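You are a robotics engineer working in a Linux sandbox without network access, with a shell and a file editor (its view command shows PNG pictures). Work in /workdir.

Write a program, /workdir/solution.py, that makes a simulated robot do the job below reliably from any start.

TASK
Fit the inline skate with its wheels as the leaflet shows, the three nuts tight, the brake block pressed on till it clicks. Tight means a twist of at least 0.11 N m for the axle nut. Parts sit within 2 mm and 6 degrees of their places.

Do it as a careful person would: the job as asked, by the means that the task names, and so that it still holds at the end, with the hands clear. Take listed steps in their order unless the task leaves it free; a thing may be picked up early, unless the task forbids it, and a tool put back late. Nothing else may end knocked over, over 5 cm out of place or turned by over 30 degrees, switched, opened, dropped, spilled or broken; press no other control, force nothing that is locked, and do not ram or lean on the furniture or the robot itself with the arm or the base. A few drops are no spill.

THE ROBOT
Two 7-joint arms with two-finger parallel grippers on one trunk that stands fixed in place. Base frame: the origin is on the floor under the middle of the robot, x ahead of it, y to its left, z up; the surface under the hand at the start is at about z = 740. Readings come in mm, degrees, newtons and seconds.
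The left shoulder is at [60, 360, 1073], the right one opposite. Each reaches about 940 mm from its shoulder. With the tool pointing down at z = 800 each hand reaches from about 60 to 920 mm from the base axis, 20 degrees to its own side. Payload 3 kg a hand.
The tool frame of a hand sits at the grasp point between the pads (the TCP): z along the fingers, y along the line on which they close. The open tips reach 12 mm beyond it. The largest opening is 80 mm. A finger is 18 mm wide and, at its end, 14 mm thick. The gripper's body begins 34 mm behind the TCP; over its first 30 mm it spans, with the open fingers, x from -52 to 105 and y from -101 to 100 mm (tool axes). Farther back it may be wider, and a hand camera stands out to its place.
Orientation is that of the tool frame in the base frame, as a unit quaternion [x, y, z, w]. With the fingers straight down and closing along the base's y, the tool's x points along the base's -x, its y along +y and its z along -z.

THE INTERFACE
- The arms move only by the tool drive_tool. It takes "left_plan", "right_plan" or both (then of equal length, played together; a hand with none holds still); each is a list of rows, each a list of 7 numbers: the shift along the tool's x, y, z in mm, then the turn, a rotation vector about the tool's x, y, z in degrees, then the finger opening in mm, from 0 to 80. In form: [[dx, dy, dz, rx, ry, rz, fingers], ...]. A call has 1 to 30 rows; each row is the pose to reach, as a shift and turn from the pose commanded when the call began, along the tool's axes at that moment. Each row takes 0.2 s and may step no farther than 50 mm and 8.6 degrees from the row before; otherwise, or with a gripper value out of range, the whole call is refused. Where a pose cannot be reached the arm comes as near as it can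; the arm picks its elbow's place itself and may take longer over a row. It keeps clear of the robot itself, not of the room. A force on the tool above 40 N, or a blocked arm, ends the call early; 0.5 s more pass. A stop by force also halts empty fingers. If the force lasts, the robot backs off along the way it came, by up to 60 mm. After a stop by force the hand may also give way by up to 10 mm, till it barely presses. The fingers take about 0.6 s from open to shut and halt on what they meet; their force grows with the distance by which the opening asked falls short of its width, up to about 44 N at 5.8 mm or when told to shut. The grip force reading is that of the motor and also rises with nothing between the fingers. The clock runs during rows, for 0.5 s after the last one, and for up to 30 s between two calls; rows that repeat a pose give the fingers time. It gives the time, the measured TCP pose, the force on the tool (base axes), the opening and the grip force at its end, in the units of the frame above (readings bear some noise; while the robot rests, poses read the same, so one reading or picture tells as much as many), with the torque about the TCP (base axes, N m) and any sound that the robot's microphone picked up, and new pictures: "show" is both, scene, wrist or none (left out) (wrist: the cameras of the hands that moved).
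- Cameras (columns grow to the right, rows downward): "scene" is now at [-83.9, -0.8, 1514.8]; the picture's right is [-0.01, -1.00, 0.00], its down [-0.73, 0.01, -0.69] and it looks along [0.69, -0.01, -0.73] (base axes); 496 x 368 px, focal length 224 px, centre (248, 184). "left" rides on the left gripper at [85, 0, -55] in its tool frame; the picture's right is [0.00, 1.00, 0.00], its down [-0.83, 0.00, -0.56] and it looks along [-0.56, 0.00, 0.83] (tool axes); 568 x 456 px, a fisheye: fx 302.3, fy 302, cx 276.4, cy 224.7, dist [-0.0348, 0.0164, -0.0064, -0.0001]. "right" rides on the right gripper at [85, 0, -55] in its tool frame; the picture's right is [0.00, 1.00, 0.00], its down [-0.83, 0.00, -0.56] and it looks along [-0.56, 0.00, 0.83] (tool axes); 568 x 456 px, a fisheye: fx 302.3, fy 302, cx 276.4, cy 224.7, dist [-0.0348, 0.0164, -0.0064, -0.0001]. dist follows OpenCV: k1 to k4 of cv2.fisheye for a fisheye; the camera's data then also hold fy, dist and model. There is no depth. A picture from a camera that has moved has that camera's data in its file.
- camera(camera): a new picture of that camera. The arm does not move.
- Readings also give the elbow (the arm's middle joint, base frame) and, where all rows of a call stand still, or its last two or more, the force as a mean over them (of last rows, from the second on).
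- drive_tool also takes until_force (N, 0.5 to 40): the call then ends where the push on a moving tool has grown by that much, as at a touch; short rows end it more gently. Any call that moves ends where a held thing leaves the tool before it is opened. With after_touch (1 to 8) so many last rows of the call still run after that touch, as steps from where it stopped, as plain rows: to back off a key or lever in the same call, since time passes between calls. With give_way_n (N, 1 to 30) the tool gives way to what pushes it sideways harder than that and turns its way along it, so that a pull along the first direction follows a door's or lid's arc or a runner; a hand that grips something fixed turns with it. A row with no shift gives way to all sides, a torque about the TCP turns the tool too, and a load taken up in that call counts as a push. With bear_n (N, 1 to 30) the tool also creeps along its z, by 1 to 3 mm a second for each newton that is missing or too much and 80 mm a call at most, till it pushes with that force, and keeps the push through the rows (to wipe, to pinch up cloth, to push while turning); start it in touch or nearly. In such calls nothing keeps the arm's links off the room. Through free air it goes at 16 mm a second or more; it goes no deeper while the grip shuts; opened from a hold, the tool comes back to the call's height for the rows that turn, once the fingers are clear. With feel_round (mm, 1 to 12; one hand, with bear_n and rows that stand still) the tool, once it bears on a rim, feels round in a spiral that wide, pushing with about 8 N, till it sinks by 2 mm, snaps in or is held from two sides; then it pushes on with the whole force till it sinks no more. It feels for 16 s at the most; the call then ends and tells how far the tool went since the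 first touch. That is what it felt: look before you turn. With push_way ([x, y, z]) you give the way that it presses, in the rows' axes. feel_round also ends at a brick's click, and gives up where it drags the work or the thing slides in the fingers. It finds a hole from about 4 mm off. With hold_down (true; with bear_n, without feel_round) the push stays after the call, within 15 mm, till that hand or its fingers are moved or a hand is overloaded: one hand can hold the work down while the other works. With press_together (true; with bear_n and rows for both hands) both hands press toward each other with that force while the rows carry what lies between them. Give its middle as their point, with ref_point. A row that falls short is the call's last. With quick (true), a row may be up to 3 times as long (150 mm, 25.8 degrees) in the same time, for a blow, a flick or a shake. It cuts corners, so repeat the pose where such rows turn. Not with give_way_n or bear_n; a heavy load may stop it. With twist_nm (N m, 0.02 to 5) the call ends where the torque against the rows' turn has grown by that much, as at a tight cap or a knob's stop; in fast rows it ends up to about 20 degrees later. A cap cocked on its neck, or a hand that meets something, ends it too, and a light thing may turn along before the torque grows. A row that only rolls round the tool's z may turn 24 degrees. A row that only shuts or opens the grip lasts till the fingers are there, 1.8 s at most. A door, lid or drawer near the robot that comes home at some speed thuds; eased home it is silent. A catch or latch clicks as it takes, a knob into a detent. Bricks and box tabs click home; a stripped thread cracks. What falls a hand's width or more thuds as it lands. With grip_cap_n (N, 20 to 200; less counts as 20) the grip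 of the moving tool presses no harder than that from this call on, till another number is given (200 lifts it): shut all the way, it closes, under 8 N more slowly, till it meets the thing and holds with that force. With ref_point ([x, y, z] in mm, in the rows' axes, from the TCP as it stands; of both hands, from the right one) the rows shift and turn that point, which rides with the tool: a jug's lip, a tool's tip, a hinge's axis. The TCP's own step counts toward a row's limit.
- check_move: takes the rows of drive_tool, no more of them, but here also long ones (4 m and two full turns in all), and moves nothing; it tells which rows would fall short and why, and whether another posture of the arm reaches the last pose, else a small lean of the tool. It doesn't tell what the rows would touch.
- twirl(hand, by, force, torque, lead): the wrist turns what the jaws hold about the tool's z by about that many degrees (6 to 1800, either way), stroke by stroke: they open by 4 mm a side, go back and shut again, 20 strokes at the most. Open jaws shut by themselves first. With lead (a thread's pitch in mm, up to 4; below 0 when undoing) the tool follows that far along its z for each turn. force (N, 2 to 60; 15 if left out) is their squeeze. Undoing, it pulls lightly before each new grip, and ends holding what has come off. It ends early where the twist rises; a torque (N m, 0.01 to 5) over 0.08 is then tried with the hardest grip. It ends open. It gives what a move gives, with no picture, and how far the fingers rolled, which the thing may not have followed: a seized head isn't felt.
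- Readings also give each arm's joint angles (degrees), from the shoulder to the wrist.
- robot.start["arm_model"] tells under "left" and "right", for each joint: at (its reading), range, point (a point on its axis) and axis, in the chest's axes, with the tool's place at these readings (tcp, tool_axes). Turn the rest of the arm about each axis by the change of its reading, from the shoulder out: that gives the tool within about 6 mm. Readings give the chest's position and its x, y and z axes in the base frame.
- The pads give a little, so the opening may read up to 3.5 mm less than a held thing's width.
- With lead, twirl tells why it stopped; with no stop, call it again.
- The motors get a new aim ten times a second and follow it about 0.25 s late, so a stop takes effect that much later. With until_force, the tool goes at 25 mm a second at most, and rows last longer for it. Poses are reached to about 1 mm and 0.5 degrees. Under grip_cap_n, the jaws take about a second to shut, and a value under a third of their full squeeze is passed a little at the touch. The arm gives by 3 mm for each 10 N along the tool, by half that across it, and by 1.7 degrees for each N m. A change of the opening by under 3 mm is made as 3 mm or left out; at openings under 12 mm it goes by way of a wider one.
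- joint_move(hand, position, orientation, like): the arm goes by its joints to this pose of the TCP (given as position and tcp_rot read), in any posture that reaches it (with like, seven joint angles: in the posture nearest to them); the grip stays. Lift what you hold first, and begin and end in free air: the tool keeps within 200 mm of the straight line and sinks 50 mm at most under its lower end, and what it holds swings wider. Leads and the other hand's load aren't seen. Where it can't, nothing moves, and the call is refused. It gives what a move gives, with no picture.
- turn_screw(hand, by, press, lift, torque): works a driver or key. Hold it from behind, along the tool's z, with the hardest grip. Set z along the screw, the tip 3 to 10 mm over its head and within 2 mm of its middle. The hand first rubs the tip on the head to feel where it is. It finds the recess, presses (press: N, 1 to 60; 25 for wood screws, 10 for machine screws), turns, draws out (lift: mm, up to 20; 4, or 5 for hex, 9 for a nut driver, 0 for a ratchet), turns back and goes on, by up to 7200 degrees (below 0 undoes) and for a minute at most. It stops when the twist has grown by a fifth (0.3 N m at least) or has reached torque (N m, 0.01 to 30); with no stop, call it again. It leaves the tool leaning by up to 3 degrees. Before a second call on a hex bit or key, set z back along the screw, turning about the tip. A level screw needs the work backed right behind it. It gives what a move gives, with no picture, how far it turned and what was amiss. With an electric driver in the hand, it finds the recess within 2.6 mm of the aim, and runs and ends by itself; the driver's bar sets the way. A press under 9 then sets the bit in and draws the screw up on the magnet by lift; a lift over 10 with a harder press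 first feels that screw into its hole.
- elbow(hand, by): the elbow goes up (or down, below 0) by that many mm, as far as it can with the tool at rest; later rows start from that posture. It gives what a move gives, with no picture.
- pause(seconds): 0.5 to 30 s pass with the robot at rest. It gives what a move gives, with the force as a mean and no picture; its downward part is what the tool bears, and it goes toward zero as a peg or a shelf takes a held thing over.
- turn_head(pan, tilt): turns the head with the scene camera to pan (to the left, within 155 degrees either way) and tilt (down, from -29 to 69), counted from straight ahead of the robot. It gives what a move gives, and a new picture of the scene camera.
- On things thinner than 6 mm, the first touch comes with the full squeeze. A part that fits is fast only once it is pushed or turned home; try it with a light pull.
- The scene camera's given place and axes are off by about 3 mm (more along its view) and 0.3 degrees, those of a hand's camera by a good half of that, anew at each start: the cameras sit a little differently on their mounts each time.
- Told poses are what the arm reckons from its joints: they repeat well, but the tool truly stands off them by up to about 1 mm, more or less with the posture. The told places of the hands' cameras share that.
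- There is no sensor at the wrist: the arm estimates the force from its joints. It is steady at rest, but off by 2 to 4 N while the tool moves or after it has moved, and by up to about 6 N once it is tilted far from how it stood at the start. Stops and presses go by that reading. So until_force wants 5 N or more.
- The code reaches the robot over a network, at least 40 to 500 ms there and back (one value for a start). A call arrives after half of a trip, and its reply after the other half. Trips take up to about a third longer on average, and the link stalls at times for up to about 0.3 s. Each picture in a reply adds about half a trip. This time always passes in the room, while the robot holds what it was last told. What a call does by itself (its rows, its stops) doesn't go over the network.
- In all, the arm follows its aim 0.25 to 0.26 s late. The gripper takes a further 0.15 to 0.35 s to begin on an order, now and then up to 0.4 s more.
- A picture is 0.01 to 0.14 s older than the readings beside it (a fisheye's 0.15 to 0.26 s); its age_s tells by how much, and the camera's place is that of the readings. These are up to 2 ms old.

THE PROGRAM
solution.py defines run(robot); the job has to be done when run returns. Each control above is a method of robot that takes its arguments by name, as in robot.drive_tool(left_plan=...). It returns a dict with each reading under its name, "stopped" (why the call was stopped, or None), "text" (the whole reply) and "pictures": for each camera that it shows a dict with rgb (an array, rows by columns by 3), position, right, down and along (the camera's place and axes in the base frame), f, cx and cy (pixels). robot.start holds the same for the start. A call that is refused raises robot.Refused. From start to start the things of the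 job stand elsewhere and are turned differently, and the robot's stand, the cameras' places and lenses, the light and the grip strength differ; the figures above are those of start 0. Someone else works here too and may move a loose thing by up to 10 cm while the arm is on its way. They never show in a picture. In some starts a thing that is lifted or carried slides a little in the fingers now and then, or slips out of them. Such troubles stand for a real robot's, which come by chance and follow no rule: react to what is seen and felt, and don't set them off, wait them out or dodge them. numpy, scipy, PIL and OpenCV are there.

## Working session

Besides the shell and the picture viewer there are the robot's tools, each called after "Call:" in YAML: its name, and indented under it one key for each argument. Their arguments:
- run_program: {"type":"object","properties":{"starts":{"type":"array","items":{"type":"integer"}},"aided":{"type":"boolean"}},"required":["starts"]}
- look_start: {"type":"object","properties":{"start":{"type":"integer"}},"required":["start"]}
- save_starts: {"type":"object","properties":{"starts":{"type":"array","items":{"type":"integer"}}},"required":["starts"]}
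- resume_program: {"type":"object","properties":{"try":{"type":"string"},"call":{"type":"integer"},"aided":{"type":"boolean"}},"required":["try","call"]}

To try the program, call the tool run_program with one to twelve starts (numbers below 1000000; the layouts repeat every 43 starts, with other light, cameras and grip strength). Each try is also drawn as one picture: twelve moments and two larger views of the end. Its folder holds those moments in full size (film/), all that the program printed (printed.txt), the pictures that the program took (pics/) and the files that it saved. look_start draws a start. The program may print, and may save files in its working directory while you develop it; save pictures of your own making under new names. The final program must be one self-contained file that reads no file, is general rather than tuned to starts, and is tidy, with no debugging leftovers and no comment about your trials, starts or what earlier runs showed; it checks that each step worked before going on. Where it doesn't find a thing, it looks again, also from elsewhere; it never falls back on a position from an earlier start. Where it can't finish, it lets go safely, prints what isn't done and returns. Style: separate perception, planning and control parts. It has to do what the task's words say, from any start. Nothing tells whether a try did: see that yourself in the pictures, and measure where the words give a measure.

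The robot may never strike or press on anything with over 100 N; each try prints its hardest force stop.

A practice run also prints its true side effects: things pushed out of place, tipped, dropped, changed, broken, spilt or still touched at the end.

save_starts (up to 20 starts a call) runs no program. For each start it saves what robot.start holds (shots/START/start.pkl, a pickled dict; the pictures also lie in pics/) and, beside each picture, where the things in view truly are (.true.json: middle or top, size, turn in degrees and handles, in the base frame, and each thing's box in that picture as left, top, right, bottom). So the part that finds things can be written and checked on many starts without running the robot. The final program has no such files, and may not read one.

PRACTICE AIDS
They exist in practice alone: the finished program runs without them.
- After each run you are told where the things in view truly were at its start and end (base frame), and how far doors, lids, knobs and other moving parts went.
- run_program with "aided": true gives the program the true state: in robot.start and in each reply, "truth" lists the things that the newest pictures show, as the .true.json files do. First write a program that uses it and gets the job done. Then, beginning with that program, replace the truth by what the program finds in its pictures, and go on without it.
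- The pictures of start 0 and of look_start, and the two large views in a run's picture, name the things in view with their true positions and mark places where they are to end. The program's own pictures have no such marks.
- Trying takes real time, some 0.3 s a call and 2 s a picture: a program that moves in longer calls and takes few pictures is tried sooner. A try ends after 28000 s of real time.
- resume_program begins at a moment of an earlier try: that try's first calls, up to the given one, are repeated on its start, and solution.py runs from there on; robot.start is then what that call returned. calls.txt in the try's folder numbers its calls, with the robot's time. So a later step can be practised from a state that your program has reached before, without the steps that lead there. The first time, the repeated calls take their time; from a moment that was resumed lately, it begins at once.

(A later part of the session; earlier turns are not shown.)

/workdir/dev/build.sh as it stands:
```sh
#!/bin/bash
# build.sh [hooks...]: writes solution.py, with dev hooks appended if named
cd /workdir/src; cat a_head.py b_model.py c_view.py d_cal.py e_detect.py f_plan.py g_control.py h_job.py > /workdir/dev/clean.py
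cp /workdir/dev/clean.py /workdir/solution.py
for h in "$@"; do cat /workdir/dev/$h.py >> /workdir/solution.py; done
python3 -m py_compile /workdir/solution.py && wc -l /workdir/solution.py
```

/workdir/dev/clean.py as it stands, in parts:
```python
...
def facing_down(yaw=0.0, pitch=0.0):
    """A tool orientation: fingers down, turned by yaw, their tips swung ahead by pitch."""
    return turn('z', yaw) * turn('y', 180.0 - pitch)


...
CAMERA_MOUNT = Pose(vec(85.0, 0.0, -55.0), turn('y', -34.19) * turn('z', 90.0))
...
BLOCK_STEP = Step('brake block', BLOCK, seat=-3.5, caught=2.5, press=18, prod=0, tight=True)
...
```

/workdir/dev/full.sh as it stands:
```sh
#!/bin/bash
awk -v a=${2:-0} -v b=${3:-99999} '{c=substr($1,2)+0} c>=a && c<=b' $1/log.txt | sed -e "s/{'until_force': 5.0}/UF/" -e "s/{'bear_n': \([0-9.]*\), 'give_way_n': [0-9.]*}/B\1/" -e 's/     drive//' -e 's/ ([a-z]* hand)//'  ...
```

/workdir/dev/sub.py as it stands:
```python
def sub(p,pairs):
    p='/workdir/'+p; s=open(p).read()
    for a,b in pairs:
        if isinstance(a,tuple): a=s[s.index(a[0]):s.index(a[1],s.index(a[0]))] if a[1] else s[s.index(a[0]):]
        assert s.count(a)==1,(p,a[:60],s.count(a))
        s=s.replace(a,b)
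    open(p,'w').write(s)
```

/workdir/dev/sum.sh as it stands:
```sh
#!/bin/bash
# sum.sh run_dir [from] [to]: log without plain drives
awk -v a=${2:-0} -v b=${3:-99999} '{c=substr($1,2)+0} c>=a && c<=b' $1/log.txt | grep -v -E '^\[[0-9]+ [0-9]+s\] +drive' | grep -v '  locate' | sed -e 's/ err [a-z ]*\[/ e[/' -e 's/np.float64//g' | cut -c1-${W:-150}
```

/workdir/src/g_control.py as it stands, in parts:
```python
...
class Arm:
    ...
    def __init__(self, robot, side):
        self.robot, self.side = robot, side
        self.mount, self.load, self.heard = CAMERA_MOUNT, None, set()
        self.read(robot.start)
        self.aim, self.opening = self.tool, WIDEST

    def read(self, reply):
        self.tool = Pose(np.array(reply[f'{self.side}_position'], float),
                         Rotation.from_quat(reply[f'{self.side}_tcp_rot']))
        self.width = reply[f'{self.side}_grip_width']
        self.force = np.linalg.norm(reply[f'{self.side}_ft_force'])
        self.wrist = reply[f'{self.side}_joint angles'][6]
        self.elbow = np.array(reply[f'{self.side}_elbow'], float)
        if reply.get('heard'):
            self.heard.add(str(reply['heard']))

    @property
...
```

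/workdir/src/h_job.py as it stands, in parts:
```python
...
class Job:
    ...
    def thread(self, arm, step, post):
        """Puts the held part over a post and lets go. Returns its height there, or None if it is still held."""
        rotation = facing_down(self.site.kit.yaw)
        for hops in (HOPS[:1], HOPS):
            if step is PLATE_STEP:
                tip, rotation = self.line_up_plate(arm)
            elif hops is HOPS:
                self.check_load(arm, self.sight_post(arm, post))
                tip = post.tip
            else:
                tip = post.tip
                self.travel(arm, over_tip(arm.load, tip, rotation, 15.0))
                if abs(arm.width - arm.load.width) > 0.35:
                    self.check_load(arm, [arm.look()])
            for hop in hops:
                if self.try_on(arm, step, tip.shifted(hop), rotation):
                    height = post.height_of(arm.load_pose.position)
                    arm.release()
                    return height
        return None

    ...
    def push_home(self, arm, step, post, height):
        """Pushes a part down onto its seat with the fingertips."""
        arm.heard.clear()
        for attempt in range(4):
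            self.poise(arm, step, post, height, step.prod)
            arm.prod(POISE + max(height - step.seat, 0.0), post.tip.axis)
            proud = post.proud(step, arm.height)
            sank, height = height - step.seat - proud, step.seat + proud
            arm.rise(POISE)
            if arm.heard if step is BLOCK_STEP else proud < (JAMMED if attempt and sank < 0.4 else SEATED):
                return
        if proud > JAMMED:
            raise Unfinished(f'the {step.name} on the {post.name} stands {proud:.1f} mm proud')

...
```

Call:
run_program:
  starts: [143]
  aided: true

```text
start 143: the program ran to its end; ended at 408 s after 249 calls; force stops 0; side effects: none; picture: runs/029_start143/film.png
truly, at the start (base frame, mm): wheel bearing middle [495.0, 75.0, 763.0], turned -90.0 degrees; wheel bearing middle [555.0, 75.0, 763.0], turned -90.0 degrees; bearing spacer middle [615.0, 75.0, 765.0], turned -90.0 degrees; skate wheel middle [465.0, -502.0, 764.0], turned -11.0 degrees; axle washer middle [675.0, 75.0, 765.0], turned -90.0 degrees; wheel bearing middle [495.0, 140.0, 763.0], turned -90.0 degrees; wheel bearing middle [555.0, 140.0, 763.0], turned -90.0 degrees; bearing spacer middle [615.0, 140.0, 765.0], turned -90.0 degrees; skate wheel middle [698.0, -448.0, 764.0], turned -34.0 degrees; axle washer middle [675.0, 140.0, 765.0], turned -90.0 degrees; wheel bearing middle [495.0, 205.0, 763.0], turned -90.0 degrees; wheel bearing middle [555.0, 205.0, 763.0], turned -90.0 degrees; bearing spacer middle [615.0, 205.0, 765.0], turned -90.0 degrees; skate wheel middle [634.0, -569.0, 764.0], turned -164.0 degrees; axle washer middle [675.0, 205.0, 765.0], turned -90.0 degrees; frame plate middle [495.0, -140.0,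 764.0], turned -90.0 degrees
truly, at the end (base frame, mm): wheel bearing middle [596.0, -229.0, 794.0], turned -88.0 degrees; wheel bearing middle [596.0, -229.0, 811.0], turned -88.0 degrees; bearing spacer middle [615.0, 75.0, 765.0], turned -90.0 degrees; skate wheel middle [542.0, -520.0, 764.0], turned -5.0 degrees; axle washer middle [675.0, 75.0, 765.0], turned -90.0 degrees; wheel bearing middle [495.0, 140.0, 763.0], turned -90.0 degrees; wheel bearing middle [555.0, 140.0, 763.0], turned -90.0 degrees; bearing spacer middle [596.0, -229.0, 803.0], turned -84.0 degrees; skate wheel middle [698.0, -448.0, 764.0], turned -34.0 degrees; axle washer middle [675.0, 140.0, 765.0], turned -90.0 degrees; wheel bearing middle [495.0, 205.0, 763.0], turned -90.0 degrees; wheel bearing middle [555.0, 205.0, 763.0], turned -90.0 degrees; bearing spacer middle [615.0, 205.0, 765.0], turned -90.0 degrees; skate wheel middle [596.0, -229.0, 802.0], turned -164.0 degrees; axle washer middle [675.0, 205.0, 765.0], turned -90.0 degrees; frame plate middle [495.0, -140.0, 764.0], turned -90.0 degrees
The skate is fitted.
calls 249 robot time 408.0 real min 9.9
```

```bash
cd /workdir && W=135 dev/sum.sh runs/029_start143 | grep -v "recognise\|measure_post\|check_load"
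```

```text
[3 3s] find_kit (array([ 493.91, -139.61,  752.  ]), 0.0) 
[8 14s] feel_surface 752.30 
[16 25s] calibrate ('mount', array([ 0.84,  2.08, -0.91]), array([ 0.17, -0.04, -0.01]), 'pattern', array([ 495.23, -139.64,  752.3 ]),
[18 33s]     elbow l 0 {'by': 300} [ 429.9  479.3 1000.1] h0.2 t0.4 w 79.6 F [-3. -1.  0.] e12  
[19 34s] find_leaflet ([374.4, -9.4, -12.0], 2.8) 
[28 49s] feel_surface 765.10 
[36 60s] calibrate ('mount', array([ 2.02, -0.66, -4.02]), array([-0.17, -0.22,  0.  ]), 'pattern', array([ 494.6 , -140.13,  763.08]),
[44 72s] detect wheel wanted 3: [([-31.0, -361.0, 11.5], 0), ([138.1, -428.4, 11.5], 0), ([201.7, -307.2, 11.5], 0)] (1.6s cpu)
[44 72s] detect nut wanted 3: [([126.1, -334.4, 8.0], 0), ([73.0, -420.3, 8.0], 0), ([143.6, -174.7, 8.0], 0)] (1.9s cpu)
[44 72s] detect brake block wanted 1: [([254.4, -417.4, 12.5], 0)] 
[44 72s] ===== lower bearing toe axle real 1 min
[58 97s] pick bearing right ok=True h0 t0 open 36 exact True rel 0 cost 0.1 
[63 107s] try_on lower bearing ok=True height -16.5 (seat -39.7) 
[68 116s] proud lower bearing 21.3 
[72 125s] proud lower bearing -0.3 
[73 126s] ===== spacer toe axle real 3 min
[88 146s] pick spacer right ok=True h0 t0 open 27 exact True rel 0 cost 0.4 
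[96 163s] try_on spacer ok=True height -20.4 (seat -31.2) 
[102 175s] proud spacer 0.2 
[103 176s] ===== wheel toe axle real 4 min
[117 192s] detect wheel wanted 1: [([45.7, -378.9, 11.5], 0)] 
[131 214s] pick wheel right ok=True h0 t0 open 74 exact True rel 0 cost 0.1 
[140 233s] try_on wheel ok=True height -30.5 (seat -31.3) 
[145 242s] proud wheel 0.5 
[146 243s] ===== upper bearing toe axle real 6 min
[164 267s] pick bearing right ok=True h0 t0 open 36 exact True rel 0 cost 0.1 
[170 277s] try_on upper bearing ok=False height 6.3 (seat -22.7) 
[179 288s] try_on upper bearing ok=False height 6.4 (seat -22.7) 
[186 297s] try_on upper bearing ok=False height 6.9 (seat -22.7) 
[189 302s] try_on upper bearing ok=True height -16.8 (seat -22.7) 
[196 315s] proud upper bearing -0.8 
[197 316s] ===== brake block brake stud real 7 min
[215 343s] pick brake block right ok=True h0 t0 open 48 exact True rel 0 cost 0.2 
[226 364s] try_on brake block ok=True height -6.2 (seat -3.5) 
[232 375s] proud brake block -2.0 
[236 383s] proud brake block -1.8 
[240 391s] proud brake block -1.7 
[246 401s] proud brake block -1.8 
[249 408s] PRINT The skate is fitted.
```

```bash
cd /workdir && W=150 dev/full.sh runs/029_start143 147 190; W=150 dev/full.sh runs/029_start143 222 240
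```

```text
[147 245s] r 4  [ 617.  -267.9  876.9] h-0.0 t0.3 w 24.5 F [-2. -1. -1.] e5  
[149 246s] r 4  [ 617.4 -191.6  877.3] h-0.0 t0.3 w 24.5 F [-2.  1. -1.] e6  
[150 246s] measure_post toe axle views 2 reach 4 sup 0.63 tip [101.7 -89.8  81.3] 
[151 252s] r 7  [598.8  30.7 825.6] h-0.0 t0.2 w 35.7 F [-3.  1. -1.] e10  
[153 253s] r 2  [599.2  30.6 838.1] h-0.1 t0.1 w 35.7 F [-3.  0. -1.] e10  
[154 255s] r 5  [556.   75.2 802.6] h-0.1 t0.3 w 35.7 F [-2.  0.  0.] e11  
[155 255s] recognise bearing views 2 [ 58.9 214.   10.6] tilt 0.0 sup 0.79 n 102 err wheel bearing [-0.9 -0.6 -0.1] tilt 0 
[156 258s] r 3  [554.9  74.  785.8] h-0.1 t0.3 w 35.7 F [-1.  2. -0.] e11  
[157 259s] r 2  [554.9  74.  785.9] h-0.1 t0.3 w 35.7 F [-1.  2. -0.] e11  
[158 260s] r 3  [554.   74.9 786.4] h0.3 t0.3 w 35.7 F [-1.  1.  1.] e11  
[159 261s] r 3  [553.7  73.7 787.2] h-0.0 t0.6 w 35.7 F [-1.  0.  0.] e11  
[160 263s] r 3  [553.9  74.2 786.8] h-0.2 t0.2 w 35.7 F [-2.  1. -0.] e11  
[161 264s] r 4 UF [553.7  74.1 772.5] h-0.2 t0.2 w 35.7 F [-1. -0. -0.] e11  
[162 266s] r 2  [553.7  74.  772.4] h-0.2 t0.3 w 20.7 F [-1. -0. -0.] e11  
[163 267s] r 5  [553.7  74.4 813. ] h-0.2 t0.3 w 20.7 F [-4.  0. -0.] e11  
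[164 267s]   locate reach 2.5 [ 57.9 213.7  51.6] tilt 0.0 sup 0.70 n 56 err wheel bearing [-1.9 -0.9 -0.1] tilt 0 moved [-0.7 -0.3 -0. ]
[164 267s] check_load views 1 load [ 0.62 -0.26  9.06] tilt 0.0 yaw 0.0 w 20.7 err wheel bearing [-1.9 -0.9 -0.1] tilt 0 
[164 267s] pick bearing right ok=True h0 t0 open 36 exact True rel 0 cost 0.1 
[165 269s] r 3  [537.9  60.2 802. ] h-0.2 t0.3 w 20.7 F [-1.  1. -0.] e11  
[166 272s] r 9  [ 538.6 -229.3  802.4] h-0.1 t0.2 w 20.7 F [-2.  1. -1.] e6  
[167 274s] r 6  [ 599.1 -229.3  861.2] h-0.1 t0.1 w 20.7 F [-1.  0. -1.] e5  
[168 275s] r 2  [ 597.9 -229.3  848.6] h-0.1 t0.1 w 20.7 F [-2.  0. -1.] e6  
[169 276s] r 11 UF [ 599.1 -229.5  846.2] h-0.1 t0.1 w 20.7 F [-1. -1. -1.] e6 row 3: TOUCH 
[170 277s] r 2  [ 599.1 -229.5  848.9] h-0.1 t0.1 w 20.7 F [-1. -0. -1.] e6  
[170 277s] try_on upper bearing ok=False height 6.3 (seat -22.7) 
[171 279s] r 5  [ 617.8 -266.8  877.9] h-0.1 t0.1 w 20.7 F [-1.  2. -2.] e5  
[173 281s] r 4  [ 618.1 -191.3  878.7] h-0.1 t0.1 w 20.7 F [-2.  0. -1.] e6  
[174 281s] measure_post toe axle views 2 reach 4 sup 0.61 tip [101.9 -89.6  81.1] 
[174 281s]   locate reach 2.5 [122.1 -51.9 117.3] tilt 0.3 sup 0.76 n 112 err wheel bearing [-1.6 -0.5  0.6] tilt 0 moved [-0.1  0.  -0. ]
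[174 281s] check_load views 2 load [ 0.74 -0.25  9.06] tilt 0.3 yaw 0.2 w 20.7 err wheel bearing [-1.6 -0.5  0.6] tilt 0 
[175 283s] r 3  [ 598.7 -228.5  848.9] h-0.1 t0.1 w 20.7 F [-2.  2.  0.] e6  
[176 284s] r 3  [ 598.7 -229.3  848.6] h0.3 t0.1 w 20.7 F [-2.  1. -1.] e6  
[177 285s] r 3  [ 597.8 -228.8  849.2] h0.1 t0.1 w 20.7 F [-1. -1. -1.] e6  
[178 287s] r 11 UF [ 597.7 -228.7  844.9] h0.1 t0.1 w 20.7 F [-1.  0. -2.] e6 row 4: TOUCH 
[179 288s] r 3  [ 597.7 -228.5  848.8] h0.1 t0.1 w 20.7 F [-1.  0. -1.] e6  
[179 288s] try_on upper bearing ok=False height 6.4 (seat -22.7) 
[180 289s] r 2  [ 599.8 -228.8  848.8] h0.1 t0.1 w 20.7 F [-2. -0.  0.] e6  
[181 290s] r 3  [ 599.5 -229.   848.7] h0.0 t0.1 w 20.7 F [-1.  0. -2.] e6  
[182 292s] r 3  [ 598.7 -228.7  849.4] h0.0 t0.1 w 20.7 F [-2.  1. -1.] e6  
[183 293s] r 3  [ 599.6 -228.4  849.3] h0.0 t0.1 w 20.7 F [-2. -0. -1.] e6  
[184 294s] r 3  [ 599.2 -228.7  848.6] h0.0 t0.1 w 20.7 F [-1.  1. -1.] e6  
[185 296s] r 11 UF [ 598.7 -229.   845.3] h0.0 t0.1 w 20.7 F [-1.  0. -2.] e6 row 4: TOUCH 
[186 297s] r 2  [ 598.5 -228.8  849.3] h0.0 t0.1 w 20.7 F [-1. -0. -2.] e6  
[186 297s] try_on upper bearing ok=False height 6.9 (seat -22.7) 
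[187 298s] r 2  [ 598.5 -228.8  849.4] h0.0 t0.1 w 20.7 F [-1. -0. -2.] e6  
[188 300s] r 3  [ 596.8 -229.   849. ] h0.0 t0.2 w 20.7 F [-1. -0. -1.] e6  
[189 302s] r 11 UF [ 596.8 -229.1  825.6] h0.0 t0.3 w 20.7 F [-2.  1.  0.] e6 row 10: TOUCH 
[189 302s] try_on upper bearing ok=True height -16.8 (seat -22.7) 
[190 304s] r 2  [ 596.8 -229.1  825.7] h0.0 t0.3 w 26.9 F [-3.  1.  0.] e6  
[222 356s] r 3  [590.9 -10.1 836.5] h0.3 t0.3 w 32.6 F [-2.  1. -1.] e9  
[223 358s] r 9 UF [591.1 -10.5 832.7] h0.3 t0.3 w 32.6 F [-1. -0. -1.] e9 row 5: TOUCH 
[224 360s] r 8 B18 [593.6 -10.7 831.1] h0.2 t0.6 w 32.6 F [-3. -3. 18.] e9  
[225 362s] r 8 B18 [590.9 -11.4 815.3] h0.2 t0.5 w 32.6 F [-4. -2. 18.] e9  snap
[226 364s] r 5 B4.0 [590.8 -11.5 815.3] h0.2 t0.5 w 32.6 F [-2. -2.  4.] e9  
[226 364s] try_on brake block ok=True height -6.2 (seat -3.5) 
[227 366s] r 2  [590.8 -11.5 815.3] h0.2 t0.4 w 38.8 F [-2. -0. -1.] e9  
[228 367s] r 2  [589.3 -11.8 827.4] h0.2 t0.5 w 38.8 F [-1.  2. -1.] e9  
[229 368s] r 2  [589.1 -11.9 830.4] h0.2 t0.4 w 38.8 F [-2.  1. -2.] e9  
[230 370s] r 3  [590.2 -11.9 830.5] h0.2 t0.5 w 0.0 F [-2.  0. -1.] e9  
[231 371s] r 2  [590.2 -11.9 830.5] h0.2 t0.5 w 0.0 F [-2.  0. -1.] e9  
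[232 375s] r 22 {'until_force': 30.0} [590.5 -11.7 826.4] h0.2 t0.6 w 0.0 F [-2. -0.  4.] e9 row 17: TOUCH 
[232 375s] proud brake block -2.0 
[233 376s] r 2  [590.4 -11.8 830.9] h0.2 t0.5 w 0.0 F [-1.  0.  0.] e9  
[234 377s] r 3  [590.4 -11.8 831. ] h0.2 t0.5 w 0.0 F [-1.  0. -0.] e9  
[235 378s] r 2  [590.4 -11.9 831. ] h0.2 t0.5 w 0.0 F [-1.  0. -0.] e9  
[236 383s] r 22 {'until_force': 30.0} [590.3 -12.1 826.6] h0.2 t0.6 w 0.0 F [-1.  1.  1.] e9 row 18: TOUCH 
[236 383s] proud brake block -1.8 
[237 384s] r 2  [590.3 -11.9 830.7] h0.2 t0.5 w 0.0 F [-1.  1. -1.] e9  
[238 385s] r 3  [590.3 -11.8 831. ] h0.2 t0.5 w 0.0 F [-1.  1. -1.] e9  
[239 386s] r 2  [590.3 -11.8 830.9] h0.2 t0.5 w 0.0 F [-1.  1. -1.] e9  
[240 391s] r 22 {'until_force': 30.0} [590.  -12.4 826.7] h0.2 t0.5 w 0.0 F [-2. -2.  1.] e9 row 18: TOUCH 
[240 391s] proud brake block -1.7 
```

```bash
cd /workdir && cat runs/027_*/log.txt runs/025_*/log.txt | grep -E "^\[[0-9]+ [0-9]+s\] +(drive|twirl)" | grep -oE " (snap|click|thud|crack|clack|knock|scrape|[a-z]+ *thud[a-z]*)[a-z ,]*$" | sort | uniq -c; grep -h "snap" runs/027_*/log.txt | cut -c1-150 | head -8; python3 - <<'E'
exec(open('/workdir/dev/sub.py').read())
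sub('src/g_control.py',[
("self.mount, self.load, self.heard = CAMERA_MOUNT, None, set()","self.mount, self.load, self.clicked = CAMERA_MOUNT, None, False"),
("""        if reply.get('heard'):
            self.heard.add(str(reply['heard']))
""","""        self.clicked |= any(sound in str(reply.get('heard')) for sound in ('click', 'snap'))
"""),
])
sub('src/h_job.py',[
("        arm.heard.clear()\n",""),
("if arm.heard if step is BLOCK_STEP","if arm.clicked if step is BLOCK_STEP"),
("""        rotation = facing_down(self.site.kit.yaw)
        for hops""","""        rotation, arm.clicked = facing_down(self.site.kit.yaw), False
        for hops"""),
])
E
dev/build.sh trace
```

```text
      3  one thud
      8  snap
[719 1476s]     drive r 22 {'until_force': 30.0} [644.2 -12.  828.4] h0.3 t0.3 w 0.0 F [-1. -1.  0.] e4 row 20 (right hand): TOUCH snap
[656 1241s]     drive r 22 {'until_force': 30.0} [594.4  86.2 828. ] h-0.1 t0.5 w 0.0 F [-1. -1.  4.] e5 row 21 (right hand): TOUCH snap
[714 1553s]     drive l 22 {'until_force': 30.0} [693.7 139.5 828.4] h0.1 t0.1 w 0.0 F [ 0. -1.  3.] e2 row 22 (left hand): TOUCH snap
[676 1357s]     drive r 22 {'until_force': 30.0} [593.   37.9 827.8] h0.3 t0.2 w 0.0 F [-2. -0.  2.] e2 row 21 (right hand): TOUCH snap
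[720 1351s]     drive r 22 {'until_force': 30.0} [694.3  37.4 827.9] h0.2 t0.3 w 0.0 F [-2.  2.  4.] e4 row 20 (right hand): TOUCH snap
[700 1370s]     drive r 22 {'until_force': 30.0} [694.7  38.4 828.6] h-0.3 t0.1 w 0.0 F [1. 2. 3.] e4 row 22 (right hand): TOUCH snap
1816 /workdir/solution.py
```

Call:
run_program:
  starts: [136,144,130,132,178,181,183,184,185,188,189,190]
  aided: true

```text
start 136: the program ran to its end; ended at 1635 s after 907 calls; force stops 0; side effects: none; picture: runs/030_start136/film.png
truly, at the start (base frame, mm): wheel bearing middle [645.0, 175.0, 763.0], turned -90.0 degrees; wheel bearing middle [705.0, 175.0, 763.0], turned -90.0 degrees; bearing spacer middle [765.0, 175.0, 765.0], turned -90.0 degrees; skate wheel middle [771.0, -254.0, 764.0], turned 29.0 degrees; axle washer middle [825.0, 175.0, 765.0], turned -90.0 degrees; wheel bearing middle [645.0, 240.0, 763.0], turned -90.0 degrees; wheel bearing middle [705.0, 240.0, 763.0], turned -90.0 degrees; bearing spacer middle [765.0, 240.0, 765.0], turned -90.0 degrees; skate wheel middle [818.0, -345.0, 764.0], turned -85.0 degrees; axle washer middle [825.0, 240.0, 765.0], turned -90.0 degrees; wheel bearing middle [645.0, 305.0, 763.0], turned -90.0 degrees; wheel bearing middle [705.0, 305.0, 763.0], turned -90.0 degrees; bearing spacer middle [765.0, 305.0, 765.0], turned -90.0 degrees; skate wheel middle [805.0, -435.0, 764.0], turned -90.0 degrees; axle washer middle [825.0, 305.0, 765.0], turned -90.0 degrees; frame plate middle [645.0, -40.0, 764.0], turned -90.0 degrees
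truly, at the end (base frame, mm): skate wheel middle [746.0, 28.0, 802.0], turned -17.0 degrees; skate wheel middle [746.0, -131.0, 802.0], turned -85.0 degrees; skate wheel middle [746.0, -51.0, 802.0], turned -105.0 degrees; frame plate middle [747.0, -53.0, 817.0], turned -90.0 degrees; axle nut middle [746.0, 28.0, 829.0], turned 174.0 degrees; axle nut middle [746.0, -52.0, 829.0], turned 107.0 degrees; axle nut middle [746.0, -132.0, 829.0], turned -144.0 degrees; brake block middle [742.0, 86.0, 803.0], turned 25.0 degrees
The skate is fitted.
calls 907 robot time 1634.8 real min 57.7

start 144: the program ran to its end; ended at 1411 s after 771 calls; force stops 0; side effects: none; picture: runs/030_start144/film.png
truly, at the start (base frame, mm): wheel bearing middle [545.0, 175.0, 763.0], turned -90.0 degrees; wheel bearing middle [605.0, 175.0, 763.0], turned -90.0 degrees; bearing spacer middle [665.0, 175.0, 765.0], turned -90.0 degrees; skate wheel middle [804.0, -215.0, 764.0], turned 179.0 degrees; axle washer middle [725.0, 175.0, 765.0], turned -90.0 degrees; wheel bearing middle [545.0, 240.0, 763.0], turned -90.0 degrees; wheel bearing middle [605.0, 240.0, 763.0], turned -90.0 degrees; bearing spacer middle [665.0, 240.0, 765.0], turned -90.0 degrees; skate wheel middle [618.0, -285.0, 764.0], turned 10.0 degrees; axle washer middle [725.0, 240.0, 765.0], turned -90.0 degrees; wheel bearing middle [545.0, 305.0, 763.0], turned -90.0 degrees; wheel bearing middle [605.0, 305.0, 763.0], turned -90.0 degrees; bearing spacer middle [665.0, 305.0, 765.0], turned -90.0 degrees; skate wheel middle [535.0, -457.0, 764.0], turned -155.0 degrees; axle washer middle [725.0, 305.0, 765.0], turned -90.0 degrees; frame plate middle [545.0, -40.0,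 764.0], turned -90.0 degrees
truly, at the end (base frame, mm): skate wheel middle [647.0, 28.0, 802.0], turned 89.0 degrees; axle washer middle [646.0, -132.0, 820.0], turned -50.0 degrees; skate wheel middle [646.0, -131.0, 802.0], turned 8.0 degrees; axle washer middle [647.0, 28.0, 820.0], turned -138.0 degrees; skate wheel middle [646.0, -52.0, 802.0], turned -157.0 degrees; axle washer middle [647.0, -52.0, 820.0], turned -112.0 degrees; frame plate middle [646.0, -52.0, 817.0], turned -90.0 degrees; axle nut middle [647.0, 29.0, 829.0], turned -148.0 degrees; axle nut middle [647.0, -51.0, 829.0], turned -126.0 degrees; axle nut middle [646.0, -131.0, 829.0], turned 105.0 degrees; brake block middle [643.0, 87.0, 803.0], turned 163.0 degrees
Trying again, as the washer slipped out of the left hand
Trying again, as the washer slipped out of the left hand
The skate is fitted.
calls 771 robot time 1411.3 real min 55.8

start 130: the program ran to its end; ended at 1392 s after 754 calls; force stops 2, the hardest at 40 N; side effects: none; picture: runs/030_start130/film.png
truly, at the start (base frame, mm): wheel bearing middle [495.0, 225.0, 763.0], turned -90.0 degrees; wheel bearing middle [555.0, 225.0, 763.0], turned -90.0 degrees; bearing spacer middle [615.0, 225.0, 765.0], turned -90.0 degrees; skate wheel middle [459.0, -184.0, 764.0], turned 155.0 degrees; axle washer middle [675.0, 225.0, 765.0], turned -90.0 degrees; wheel bearing middle [495.0, 290.0, 763.0], turned -90.0 degrees; wheel bearing middle [555.0, 290.0, 763.0], turned -90.0 degrees; bearing spacer middle [615.0, 290.0, 765.0], turned -90.0 degrees; skate wheel middle [588.0, -302.0, 764.0], turned 110.0 degrees; axle washer middle [675.0, 290.0, 765.0], turned -90.0 degrees; wheel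 bearing middle [495.0, 355.0, 763.0], turned -90.0 degrees; wheel bearing middle [555.0, 355.0, 763.0], turned -90.0 degrees; bearing spacer middle [615.0, 355.0, 765.0], turned -90.0 degrees; skate wheel middle [548.0, -389.0, 764.0], turned 10.0 degrees; axle washer middle [675.0, 355.0, 765.0], turned -90.0 degrees; frame plate middle [495.0, 10.0, 764.0], turned -90.0 degrees
truly, at the end (base frame, mm): skate wheel middle [596.0, -2.0, 802.0], turned 153.0 degrees; axle washer middle [596.0, 77.0, 819.0], turned -21.0 degrees; skate wheel middle [596.0, 77.0, 802.0], turned 107.0 degrees; axle washer middle [596.0, -3.0, 819.0], turned -90.0 degrees; skate wheel middle [596.0, -82.0, 802.0], turned 10.0 degrees; axle washer middle [596.0, -83.0, 820.0], turned -110.0 degrees; frame plate middle [597.0, -3.0, 816.0], turned -90.0 degrees; axle nut middle [597.0, 78.0, 829.0], turned 137.0 degrees; axle nut middle [596.0, -2.0, 829.0], turned 81.0 degrees; axle nut middle [596.0, -82.0, 829.0], turned -133.0 degrees; brake block middle [592.0, 136.0, 803.0], turned 179.0 degrees; blue football shirt middle [816.0, 550.0, 782.0], its own corners (two of the hem, then the upper outer ends) [[752.0, 557.0, 746.0], [831.0, 574.0, 745.0], [844.0, 476.0, 770.0], [761.0, 601.0, 745.0]], the middle of its top edge [909.0, 490.0, 746.0], 15% lying open
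Trying again, as the nut slipped out of the right hand
The skate is fitted.
calls 754 robot time 1391.5 real min 53.9

start 132: the program ran to its end; ended at 1554 s after 806 calls; force stops 0; side effects: none; picture: runs/030_start132/film.png
truly, at the start (base frame, mm): wheel bearing middle [595.0, 175.0, 763.0], turned -90.0 degrees; wheel bearing middle [655.0, 175.0, 763.0], turned -90.0 degrees; bearing spacer middle [715.0, 175.0, 765.0], turned -90.0 degrees; skate wheel middle [700.0, -247.0, 764.0], turned 16.0 degrees; axle washer middle [775.0, 175.0, 765.0], turned -90.0 degrees; wheel bearing middle [595.0, 240.0, 763.0], turned -90.0 degrees; wheel bearing middle [655.0, 240.0, 763.0], turned -90.0 degrees; bearing spacer middle [715.0, 240.0, 765.0], turned -90.0 degrees; skate wheel middle [792.0, -422.0, 764.0], turned -117.0 degrees; axle washer middle [775.0, 240.0, 765.0], turned -90.0 degrees; wheel bearing middle [595.0, 305.0, 763.0], turned -90.0 degrees; wheel bearing middle [655.0, 305.0, 763.0], turned -90.0 degrees; bearing spacer middle [715.0, 305.0, 765.0], turned -90.0 degrees; skate wheel middle [681.0, -393.0, 764.0], turned -3.0 degrees; axle washer middle [775.0, 305.0, 765.0], turned -90.0 degrees; frame plate middle [595.0, -40.0, 764.0], turned -90.0 degrees
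truly, at the end (base frame, mm): skate wheel middle [696.0, 28.0, 802.0], turned -27.0 degrees; axle washer middle [697.0, 29.0, 820.0], turned -44.0 degrees; skate wheel middle [696.0, -131.0, 802.0], turned -117.0 degrees; skate wheel middle [696.0, -51.0, 802.0], turned -3.0 degrees; frame plate middle [697.0, -51.0, 817.0], turned -90.0 degrees; axle nut middle [696.0, -51.0, 829.0], turned 77.0 degrees; axle nut middle [696.0, -131.0, 829.0], turned 136.0 degrees; axle nut middle [697.0, 29.0, 829.0], turned -111.0 degrees; brake block middle [692.0, 87.0, 803.0], turned -75.0 degrees
The skate is fitted.
calls 806 robot time 1553.8 real min 57.5

start 178: the program ran to its end; ended at 1399 s after 761 calls; force stops 0; side effects: none; picture: runs/030_start178/film.png
truly, at the start (base frame, mm): wheel bearing middle [545.0, 225.0, 763.0], turned -90.0 degrees; wheel bearing middle [605.0, 225.0, 763.0], turned -90.0 degrees; bearing spacer middle [665.0, 225.0, 765.0], turned -90.0 degrees; skate wheel middle [765.0, -178.0, 764.0], turned 107.0 degrees; axle washer middle [725.0, 225.0, 765.0], turned -90.0 degrees; wheel bearing middle [545.0, 290.0, 763.0], turned -90.0 degrees; wheel bearing middle [605.0, 290.0, 763.0], turned -90.0 degrees; bearing spacer middle [665.0, 290.0, 765.0], turned -90.0 degrees; skate wheel middle [785.0, -316.0, 764.0], turned 165.0 degrees; axle washer middle [725.0, 290.0, 765.0], turned -90.0 degrees; wheel bearing middle [545.0, 355.0, 763.0], turned -90.0 degrees; wheel bearing middle [605.0, 355.0, 763.0], turned -90.0 degrees; bearing spacer middle [665.0, 355.0, 765.0], turned -90.0 degrees; skate wheel middle [681.0, -308.0, 764.0], turned 135.0 degrees; axle washer middle [725.0, 355.0, 765.0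], turned -90.0 degrees; frame plate middle [545.0, 10.0, 764.0], turned -90.0 degrees
truly, at the end (base frame, mm): skate wheel middle [647.0, 78.0, 802.0], turned 34.0 degrees; axle washer middle [648.0, 78.0, 820.0], turned -45.0 degrees; skate wheel middle [646.0, -81.0, 802.0], turned 165.0 degrees; axle washer middle [647.0, -2.0, 819.0], turned -91.0 degrees; skate wheel middle [646.0, -2.0, 802.0], turned 135.0 degrees; axle washer middle [647.0, -82.0, 819.0], turned -120.0 degrees; frame plate middle [647.0, -2.0, 816.0], turned -90.0 degrees; axle nut middle [647.0, -1.0, 829.0], turned 147.0 degrees; axle nut middle [646.0, -81.0, 829.0], turned -127.0 degrees; axle nut middle [647.0, 79.0, 829.0], turned -110.0 degrees; brake block middle [643.0, 137.0, 803.0], turned 148.0 degrees
Trying again, as the nut slipped out of the right hand
The skate is fitted.
calls 761 robot time 1399.2 real min 56.3

start 181: the program ran to its end; ended at 1610 s after 767 calls; force stops 0; side effects: none; picture: runs/030_start181/film.png
truly, at the start (base frame, mm): wheel bearing middle [495.0, 225.0, 763.0], turned -90.0 degrees; wheel bearing middle [555.0, 225.0, 763.0], turned -90.0 degrees; bearing spacer middle [615.0, 225.0, 765.0], turned -90.0 degrees; skate wheel middle [610.0, -178.0, 764.0], turned -177.0 degrees; axle washer middle [675.0, 225.0, 765.0], turned -90.0 degrees; wheel bearing middle [495.0, 290.0, 763.0], turned -90.0 degrees; wheel bearing middle [555.0, 290.0, 763.0], turned -90.0 degrees; bearing spacer middle [615.0, 290.0, 765.0], turned -90.0 degrees; skate wheel middle [539.0, -379.0, 764.0], turned -8.0 degrees; axle washer middle [675.0, 290.0, 765.0], turned -90.0 degrees; wheel bearing middle [495.0, 355.0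, 763.0], turned -90.0 degrees; wheel bearing middle [555.0, 355.0, 763.0], turned -90.0 degrees; bearing spacer middle [615.0, 355.0, 765.0], turned -90.0 degrees; skate wheel middle [615.0, -281.0, 764.0], turned -57.0 degrees; axle washer middle [675.0, 355.0, 765.0], turned -90.0 degrees; frame plate middle [495.0, 10.0, 764.0], turned -90.0 degrees
truly, at the end (base frame, mm): skate wheel middle [597.0, 79.0, 802.0], turned 125.0 degrees; axle washer middle [597.0, 79.0, 819.0], turned -135.0 degrees; skate wheel middle [596.0, -1.0, 802.0], turned -10.0 degrees; axle washer middle [596.0, -1.0, 819.0], turned -91.0 degrees; skate wheel middle [595.0, -81.0, 802.0], turned -58.0 degrees; axle washer middle [596.0, -81.0, 820.0], turned -112.0 degrees; frame plate middle [597.0, -2.0, 816.0], turned -90.0 degrees; axle nut middle [597.0, 79.0, 829.0], turned 2.0 degrees; axle nut middle [597.0, -1.0, 829.0], turned -59.0 degrees; axle nut middle [596.0, -81.0, 829.0], turned -51.0 degrees; brake block middle [614.0, -387.0, 764.0], turned 116.0 degrees; blue football shirt middle [816.0, 550.0, 782.0], its own corners (two of the hem, then the upper outer ends) [[752.0, 557.0, 746.0], [831.0, 574.0, 745.0], [844.0, 476.0, 770.0], [761.0, 601.0, 745.0]], the middle of its top edge [909.0, 490.0, 746.0], 15% lying open
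Trying again, as the nut slipped out of the right hand
Stopped, as the nut on the heel axle does not tighten.
Not done: nut on the heel axle, brake block on the brake stud.
calls 767 robot time 1609.7 real min 73.6

start 183: the program ran to its end; ended at 1295 s after 728 calls; force stops 0; side effects: none; picture: runs/030_start183/film.png
truly, at the start (base frame, mm): wheel bearing middle [495.0, 125.0, 763.0], turned -90.0 degrees; wheel bearing middle [555.0, 125.0, 763.0], turned -90.0 degrees; bearing spacer middle [615.0, 125.0, 765.0], turned -90.0 degrees; skate wheel middle [778.0, -300.0, 764.0], turned 170.0 degrees; axle washer middle [675.0, 125.0, 765.0], turned -90.0 degrees; wheel bearing middle [495.0, 190.0, 763.0], turned -90.0 degrees; wheel bearing middle [555.0, 190.0, 763.0], turned -90.0 degrees; bearing spacer middle [615.0, 190.0, 765.0], turned -90.0 degrees; skate wheel middle [568.0, -337.0, 764.0], turned -11.0 degrees; axle washer middle [675.0, 190.0, 765.0], turned -90.0 degrees; wheel bearing middle [495.0, 255.0, 763.0], turned -90.0 degrees; wheel bearing middle [555.0, 255.0, 763.0], turned -90.0 degrees; bearing spacer middle [615.0, 255.0, 765.0], turned -90.0 degrees; skate wheel middle [593.0, -486.0, 764.0], turned -144.0 degrees; axle washer middle [675.0, 255.0, 765.0], turned -90.0 degrees; frame plate middle [495.0, -90.0, 764.0], turned -90.0 degrees
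truly, at the end (base frame, mm): skate wheel middle [596.0, -21.0, 802.0], turned 170.0 degrees; axle washer middle [597.0, -21.0, 819.0], turned -47.0 degrees; skate wheel middle [596.0, -101.0, 802.0], turned -10.0 degrees; axle washer middle [597.0, -101.0, 819.0], turned -92.0 degrees; skate wheel middle [595.0, -181.0, 802.0], turned -145.0 degrees; axle washer middle [596.0, -181.0, 819.0], turned -68.0 degrees; frame plate middle [597.0, -101.0, 816.0], turned -90.0 degrees; axle nut middle [597.0, -21.0, 829.0], turned -62.0 degrees; axle nut middle [596.0, -101.0, 829.0], turned 131.0 degrees; axle nut middle [596.0, -181.0, 829.0], turned -3.0 degrees; brake block middle [592.0, 37.0, 803.0], turned 150.0 degrees; blue football shirt middle [816.0, 450.0, 782.0], its own corners (two of the hem, then the upper outer ends) [[752.0, 458.0, 746.0], [831.0, 475.0, 745.0], [844.0, 377.0, 770.0], [761.0, 501.0, 745.0]], the middle of its top edge [908.0, 390.0, 746.0], 15% lying open
The skate is fitted.
calls 728 robot time 1295.2 real min 56.5

start 184: the program ran to its end; ended at 1300 s after 745 calls; force stops 0; side effects: none; picture: runs/030_start184/film.png
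truly, at the start (base frame, mm): wheel bearing middle [495.0, 175.0, 763.0], turned -90.0 degrees; wheel bearing middle [555.0, 175.0, 763.0], turned -90.0 degrees; bearing spacer middle [615.0, 175.0, 765.0], turned -90.0 degrees; skate wheel middle [739.0, -237.0, 764.0], turned 4.0 degrees; axle washer middle [675.0, 175.0, 765.0], turned -90.0 degrees; wheel bearing middle [495.0, 240.0, 763.0], turned -90.0 degrees; wheel bearing middle [555.0, 240.0, 763.0], turned -90.0 degrees; bearing spacer middle [615.0, 240.0, 765.0], turned -90.0 degrees; skate wheel middle [576.0, -362.0, 764.0], turned 10.0 degrees; axle washer middle [675.0, 240.0, 765.0], turned -90.0 degrees; wheel bearing middle [495.0, 305.0, 763.0], turned -90.0 degrees; wheel bearing middle [555.0, 305.0, 763.0], turned -90.0 degrees; bearing spacer middle [615.0, 305.0, 765.0], turned -90.0 degrees; skate wheel middle [665.0, -390.0, 764.0], turned 82.0 degrees; axle washer middle [675.0, 305.0, 765.0], turned -90.0 degrees; frame plate middle [495.0, -40.0, 764.0], turned -90.0 degrees
truly, at the end (base frame, mm): skate wheel middle [597.0, 28.0, 802.0], turned 4.0 degrees; axle washer middle [597.0, 28.0, 820.0], turned -45.0 degrees; skate wheel middle [596.0, -52.0, 802.0], turned 9.0 degrees; axle washer middle [597.0, -52.0, 820.0], turned -88.0 degrees; skate wheel middle [596.0, -132.0, 802.0], turned 81.0 degrees; axle washer middle [596.0, -132.0, 819.0], turned -68.0 degrees; frame plate middle [597.0, -52.0, 817.0], turned -90.0 degrees; axle nut middle [596.0, -52.0, 829.0], turned -28.0 degrees; axle nut middle [597.0, 28.0, 829.0], turned 35.0 degrees; axle nut middle [596.0, -132.0, 829.0], turned 178.0 degrees; brake block middle [593.0, 86.0, 803.0], turned -148.0 degrees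; blue football shirt middle [816.0, 500.0, 782.0], its own corners (two of the hem, then the upper outer ends) [[752.0, 507.0, 746.0], [831.0, 524.0, 745.0], [844.0, 426.0, 770.0], [761.0, 551.0, 745.0]], the middle of its top edge [909.0, 440.0, 746.0], 15% lying open
Trying again, as the wheel slipped out of the right hand
The skate is fitted.
calls 745 robot time 1300.3 real min 52.0

start 185: the program ran to its end; ended at 1416 s after 810 calls; force stops 0; side effects: none; picture: runs/030_start185/film.png
truly, at the start (base frame, mm): wheel bearing middle [595.0, 225.0, 763.0], turned -90.0 degrees; wheel bearing middle [655.0, 225.0, 763.0], turned -90.0 degrees; bearing spacer middle [715.0, 225.0, 765.0], turned -90.0 degrees; skate wheel middle [850.0, -194.0, 764.0], turned 124.0 degrees; axle washer middle [775.0, 225.0, 765.0], turned -90.0 degrees; wheel bearing middle [595.0, 290.0, 763.0], turned -90.0 degrees; wheel bearing middle [655.0, 290.0, 763.0], turned -90.0 degrees; bearing spacer middle [715.0, 290.0, 765.0], turned -90.0 degrees; skate wheel middle [780.0, -283.0, 764.0], turned -172.0 degrees; axle washer middle [775.0, 290.0, 765.0], turned -90.0 degrees; wheel bearing middle [595.0, 355.0, 763.0], turned -90.0 degrees; wheel bearing middle [655.0, 355.0, 763.0], turned -90.0 degrees; bearing spacer middle [715.0, 355.0, 765.0], turned -90.0 degrees; skate wheel middle [659.0, -412.0, 764.0], turned 9.0 degrees; axle washer middle [775.0, 355.0, 765.0], turned -90.0 degrees; frame plate middle [595.0, 10.0, 764.0], turned -90.0 degrees
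truly, at the end (base frame, mm): skate wheel middle [697.0, 78.0, 802.0], turned 95.0 degrees; axle washer middle [697.0, 78.0, 820.0], turned -44.0 degrees; skate wheel middle [696.0, -81.0, 802.0], turned -170.0 degrees; axle washer middle [697.0, -1.0, 820.0], turned -90.0 degrees; skate wheel middle [697.0, -1.0, 802.0], turned 11.0 degrees; frame plate middle [697.0, -2.0, 817.0], turned -90.0 degrees; axle nut middle [697.0, -1.0, 829.0], turned 28.0 degrees; axle nut middle [696.0, -81.0, 829.0], turned -89.0 degrees; axle nut middle [697.0, 79.0, 829.0], turned -151.0 degrees; brake block middle [693.0, 137.0, 803.0], turned -102.0 degrees
Trying again, as the bearing slipped out of the left hand
Trying again, as the bearing slipped out of the left hand
Trying again, as the wheel slipped out of the right hand
The skate is fitted.
calls 810 robot time 1416.2 real min 56.0

start 188: the program ran to its end; ended at 1417 s after 734 calls; force stops 0; side effects: none; picture: runs/030_start188/film.png
truly, at the start (base frame, mm): wheel bearing middle [495.0, 175.0, 763.0], turned -90.0 degrees; wheel bearing middle [555.0, 175.0, 763.0], turned -90.0 degrees; bearing spacer middle [615.0, 175.0, 765.0], turned -90.0 degrees; skate wheel middle [772.0, -431.0, 764.0], turned -117.0 degrees; axle washer middle [675.0, 175.0, 765.0], turned -90.0 degrees; wheel bearing middle [495.0, 240.0, 763.0], turned -90.0 degrees; wheel bearing middle [555.0, 240.0, 763.0], turned -90.0 degrees; bearing spacer middle [615.0, 240.0, 765.0], turned -90.0 degrees; skate wheel middle [725.0, -340.0, 764.0], turned -90.0 degrees; axle washer middle [675.0, 240.0, 765.0], turned -90.0 degrees; wheel bearing middle [495.0, 305.0, 763.0], turned -90.0 degrees; wheel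 bearing middle [555.0, 305.0, 763.0], turned -90.0 degrees; bearing spacer middle [615.0, 305.0, 765.0], turned -90.0 degrees; skate wheel middle [661.0, -451.0, 764.0], turned 76.0 degrees; axle washer middle [675.0, 305.0, 765.0], turned -90.0 degrees; frame plate middle [495.0, -40.0, 764.0], turned -90.0 degrees
truly, at the end (base frame, mm): skate wheel middle [596.0, 28.0, 802.0], turned -117.0 degrees; axle washer middle [597.0, 29.0, 820.0], turned -46.0 degrees; skate wheel middle [596.0, -131.0, 802.0], turned -90.0 degrees; axle washer middle [597.0, -51.0, 820.0], turned -94.0 degrees; skate wheel middle [596.0, -51.0, 802.0], turned 76.0 degrees; axle washer middle [597.0, -131.0, 819.0], turned -65.0 degrees; frame plate middle [597.0, -52.0, 817.0], turned -90.0 degrees; axle nut middle [596.0, 29.0, 829.0], turned -178.0 degrees; axle nut middle [596.0, -131.0, 829.0], turned -90.0 degrees; axle nut middle [596.0, -51.0, 829.0], turned -72.0 degrees; brake block middle [592.0, 87.0, 803.0], turned 94.0 degrees; blue football shirt middle [816.0, 500.0, 782.0], its own corners (two of the hem, then the upper outer ends) [[752.0, 508.0, 746.0], [831.0, 525.0, 745.0], [844.0, 427.0, 770.0], [761.0, 551.0, 745.0]], the middle of its top edge [908.0, 440.0, 746.0], 15% lying open
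Trying again, as the nut slipped out of the right hand
The skate is fitted.
calls 734 robot time 1417.1 real min 55.8

start 189: the program ran to its end; ended at 1535 s after 719 calls; force stops 0; side effects: none; picture: runs/030_start189/film.png
truly, at the start (base frame, mm): wheel bearing middle [495.0, 175.0, 763.0], turned -90.0 degrees; wheel bearing middle [555.0, 175.0, 763.0], turned -90.0 degrees; bearing spacer middle [615.0, 175.0, 765.0], turned -90.0 degrees; skate wheel middle [655.0, -245.0, 764.0], turned -90.0 degrees; axle washer middle [675.0, 175.0, 765.0], turned -90.0 degrees; wheel bearing middle [495.0, 240.0, 763.0], turned -90.0 degrees; wheel bearing middle [555.0, 240.0, 763.0], turned -90.0 degrees; bearing spacer middle [615.0, 240.0, 765.0], turned -90.0 degrees; skate wheel middle [754.0, -392.0, 764.0], turned -4.0 degrees; axle washer middle [675.0, 240.0, 765.0], turned -90.0 degrees; wheel bearing middle [495.0, 305.0, 763.0], turned -90.0 degrees; wheel bearing middle [555.0, 305.0, 763.0], turned -90.0 degrees; bearing spacer middle [615.0, 305.0, 765.0], turned -90.0 degrees; skate wheel middle [567.0, -440.0, 764.0], turned 155.0 degrees; axle washer middle [675.0, 305.0, 765.0], turned -90.0 degrees; frame plate middle [495.0, -40.0, 764.0], turned -90.0 degrees
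truly, at the end (base frame, mm): skate wheel middle [597.0, 27.0, 802.0], turned -150.0 degrees; axle washer middle [598.0, 28.0, 819.0], turned -45.0 degrees; skate wheel middle [596.0, -132.0, 802.0], turned -6.0 degrees; axle washer middle [597.0, -52.0, 819.0], turned -88.0 degrees; skate wheel middle [597.0, -52.0, 802.0], turned 159.0 degrees; axle washer middle [596.0, -132.0, 819.0], turned -115.0 degrees; frame plate middle [597.0, -52.0, 816.0], turned -90.0 degrees; axle nut middle [597.0, 28.0, 829.0], turned -105.0 degrees; axle nut middle [596.0, -132.0, 829.0], turned 126.0 degrees; axle nut middle [597.0, -52.0, 829.0], turned 96.0 degrees; brake block middle [593.0, 86.0, 803.0], turned -106.0 degrees; blue football shirt middle [816.0, 500.0, 782.0], its own corners (two of the hem, then the upper outer ends) [[752.0, 508.0, 746.0], [831.0, 525.0, 745.0], [844.0, 427.0, 770.0], [761.0, 551.0, 745.0]], the middle of its top edge [908.0, 440.0, 746.0], 15% lying open
The skate is fitted.
calls 719 robot time 1535.2 real min 59.4

start 190: the program ran to its end; ended at 1511 s after 736 calls; force stops 1, the hardest at 62 N; side effects: none; picture: runs/030_start190/film.png
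truly, at the start (base frame, mm): wheel bearing middle [545.0, 225.0, 763.0], turned -90.0 degrees; wheel bearing middle [605.0, 225.0, 763.0], turned -90.0 degrees; bearing spacer middle [665.0, 225.0, 765.0], turned -90.0 degrees; skate wheel middle [772.0, -182.0, 764.0], turned 105.0 degrees; axle washer middle [725.0, 225.0, 765.0], turned -90.0 degrees; wheel bearing middle [545.0, 290.0, 763.0], turned -90.0 degrees; wheel bearing middle [605.0, 290.0, 763.0], turned -90.0 degrees; bearing spacer middle [665.0, 290.0, 765.0], turned -90.0 degrees; skate wheel middle [775.0, -290.0, 764.0], turned -90.0 degrees; axle washer middle [725.0, 290.0, 765.0], turned -90.0 degrees; wheel bearing middle [545.0, 355.0, 763.0], turned -90.0 degrees; wheel bearing middle [605.0, 355.0, 763.0], turned -90.0 degrees; bearing spacer middle [665.0, 355.0, 765.0], turned -90.0 degrees; skate wheel middle [641.0, -294.0, 764.0], turned 179.0 degrees; axle washer middle [725.0, 355.0, 765.0], turned -90.0 degrees; frame plate middle [545.0, 10.0, 764.0], turned -90.0 degrees
truly, at the end (base frame, mm): skate wheel middle [646.0, -83.0, 802.0], turned 125.0 degrees; axle washer middle [647.0, 77.0, 820.0], turned -44.0 degrees; skate wheel middle [646.0, -3.0, 802.0], turned -92.0 degrees; axle washer middle [646.0, -3.0, 820.0], turned -86.0 degrees; skate wheel middle [646.0, 76.0, 802.0], turned 148.0 degrees; axle washer middle [646.0, -83.0, 819.0], turned -89.0 degrees; frame plate middle [647.0, -3.0, 817.0], turned -90.0 degrees; axle nut middle [646.0, 77.0, 829.0], turned 109.0 degrees; axle nut middle [646.0, -83.0, 829.0], turned -91.0 degrees; axle nut middle [646.0, -3.0, 829.0], turned 43.0 degrees; brake block middle [642.0, 135.0, 803.0], turned 75.0 degrees
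The skate is fitted.
calls 736 robot time 1511.0 real min 60.3
```

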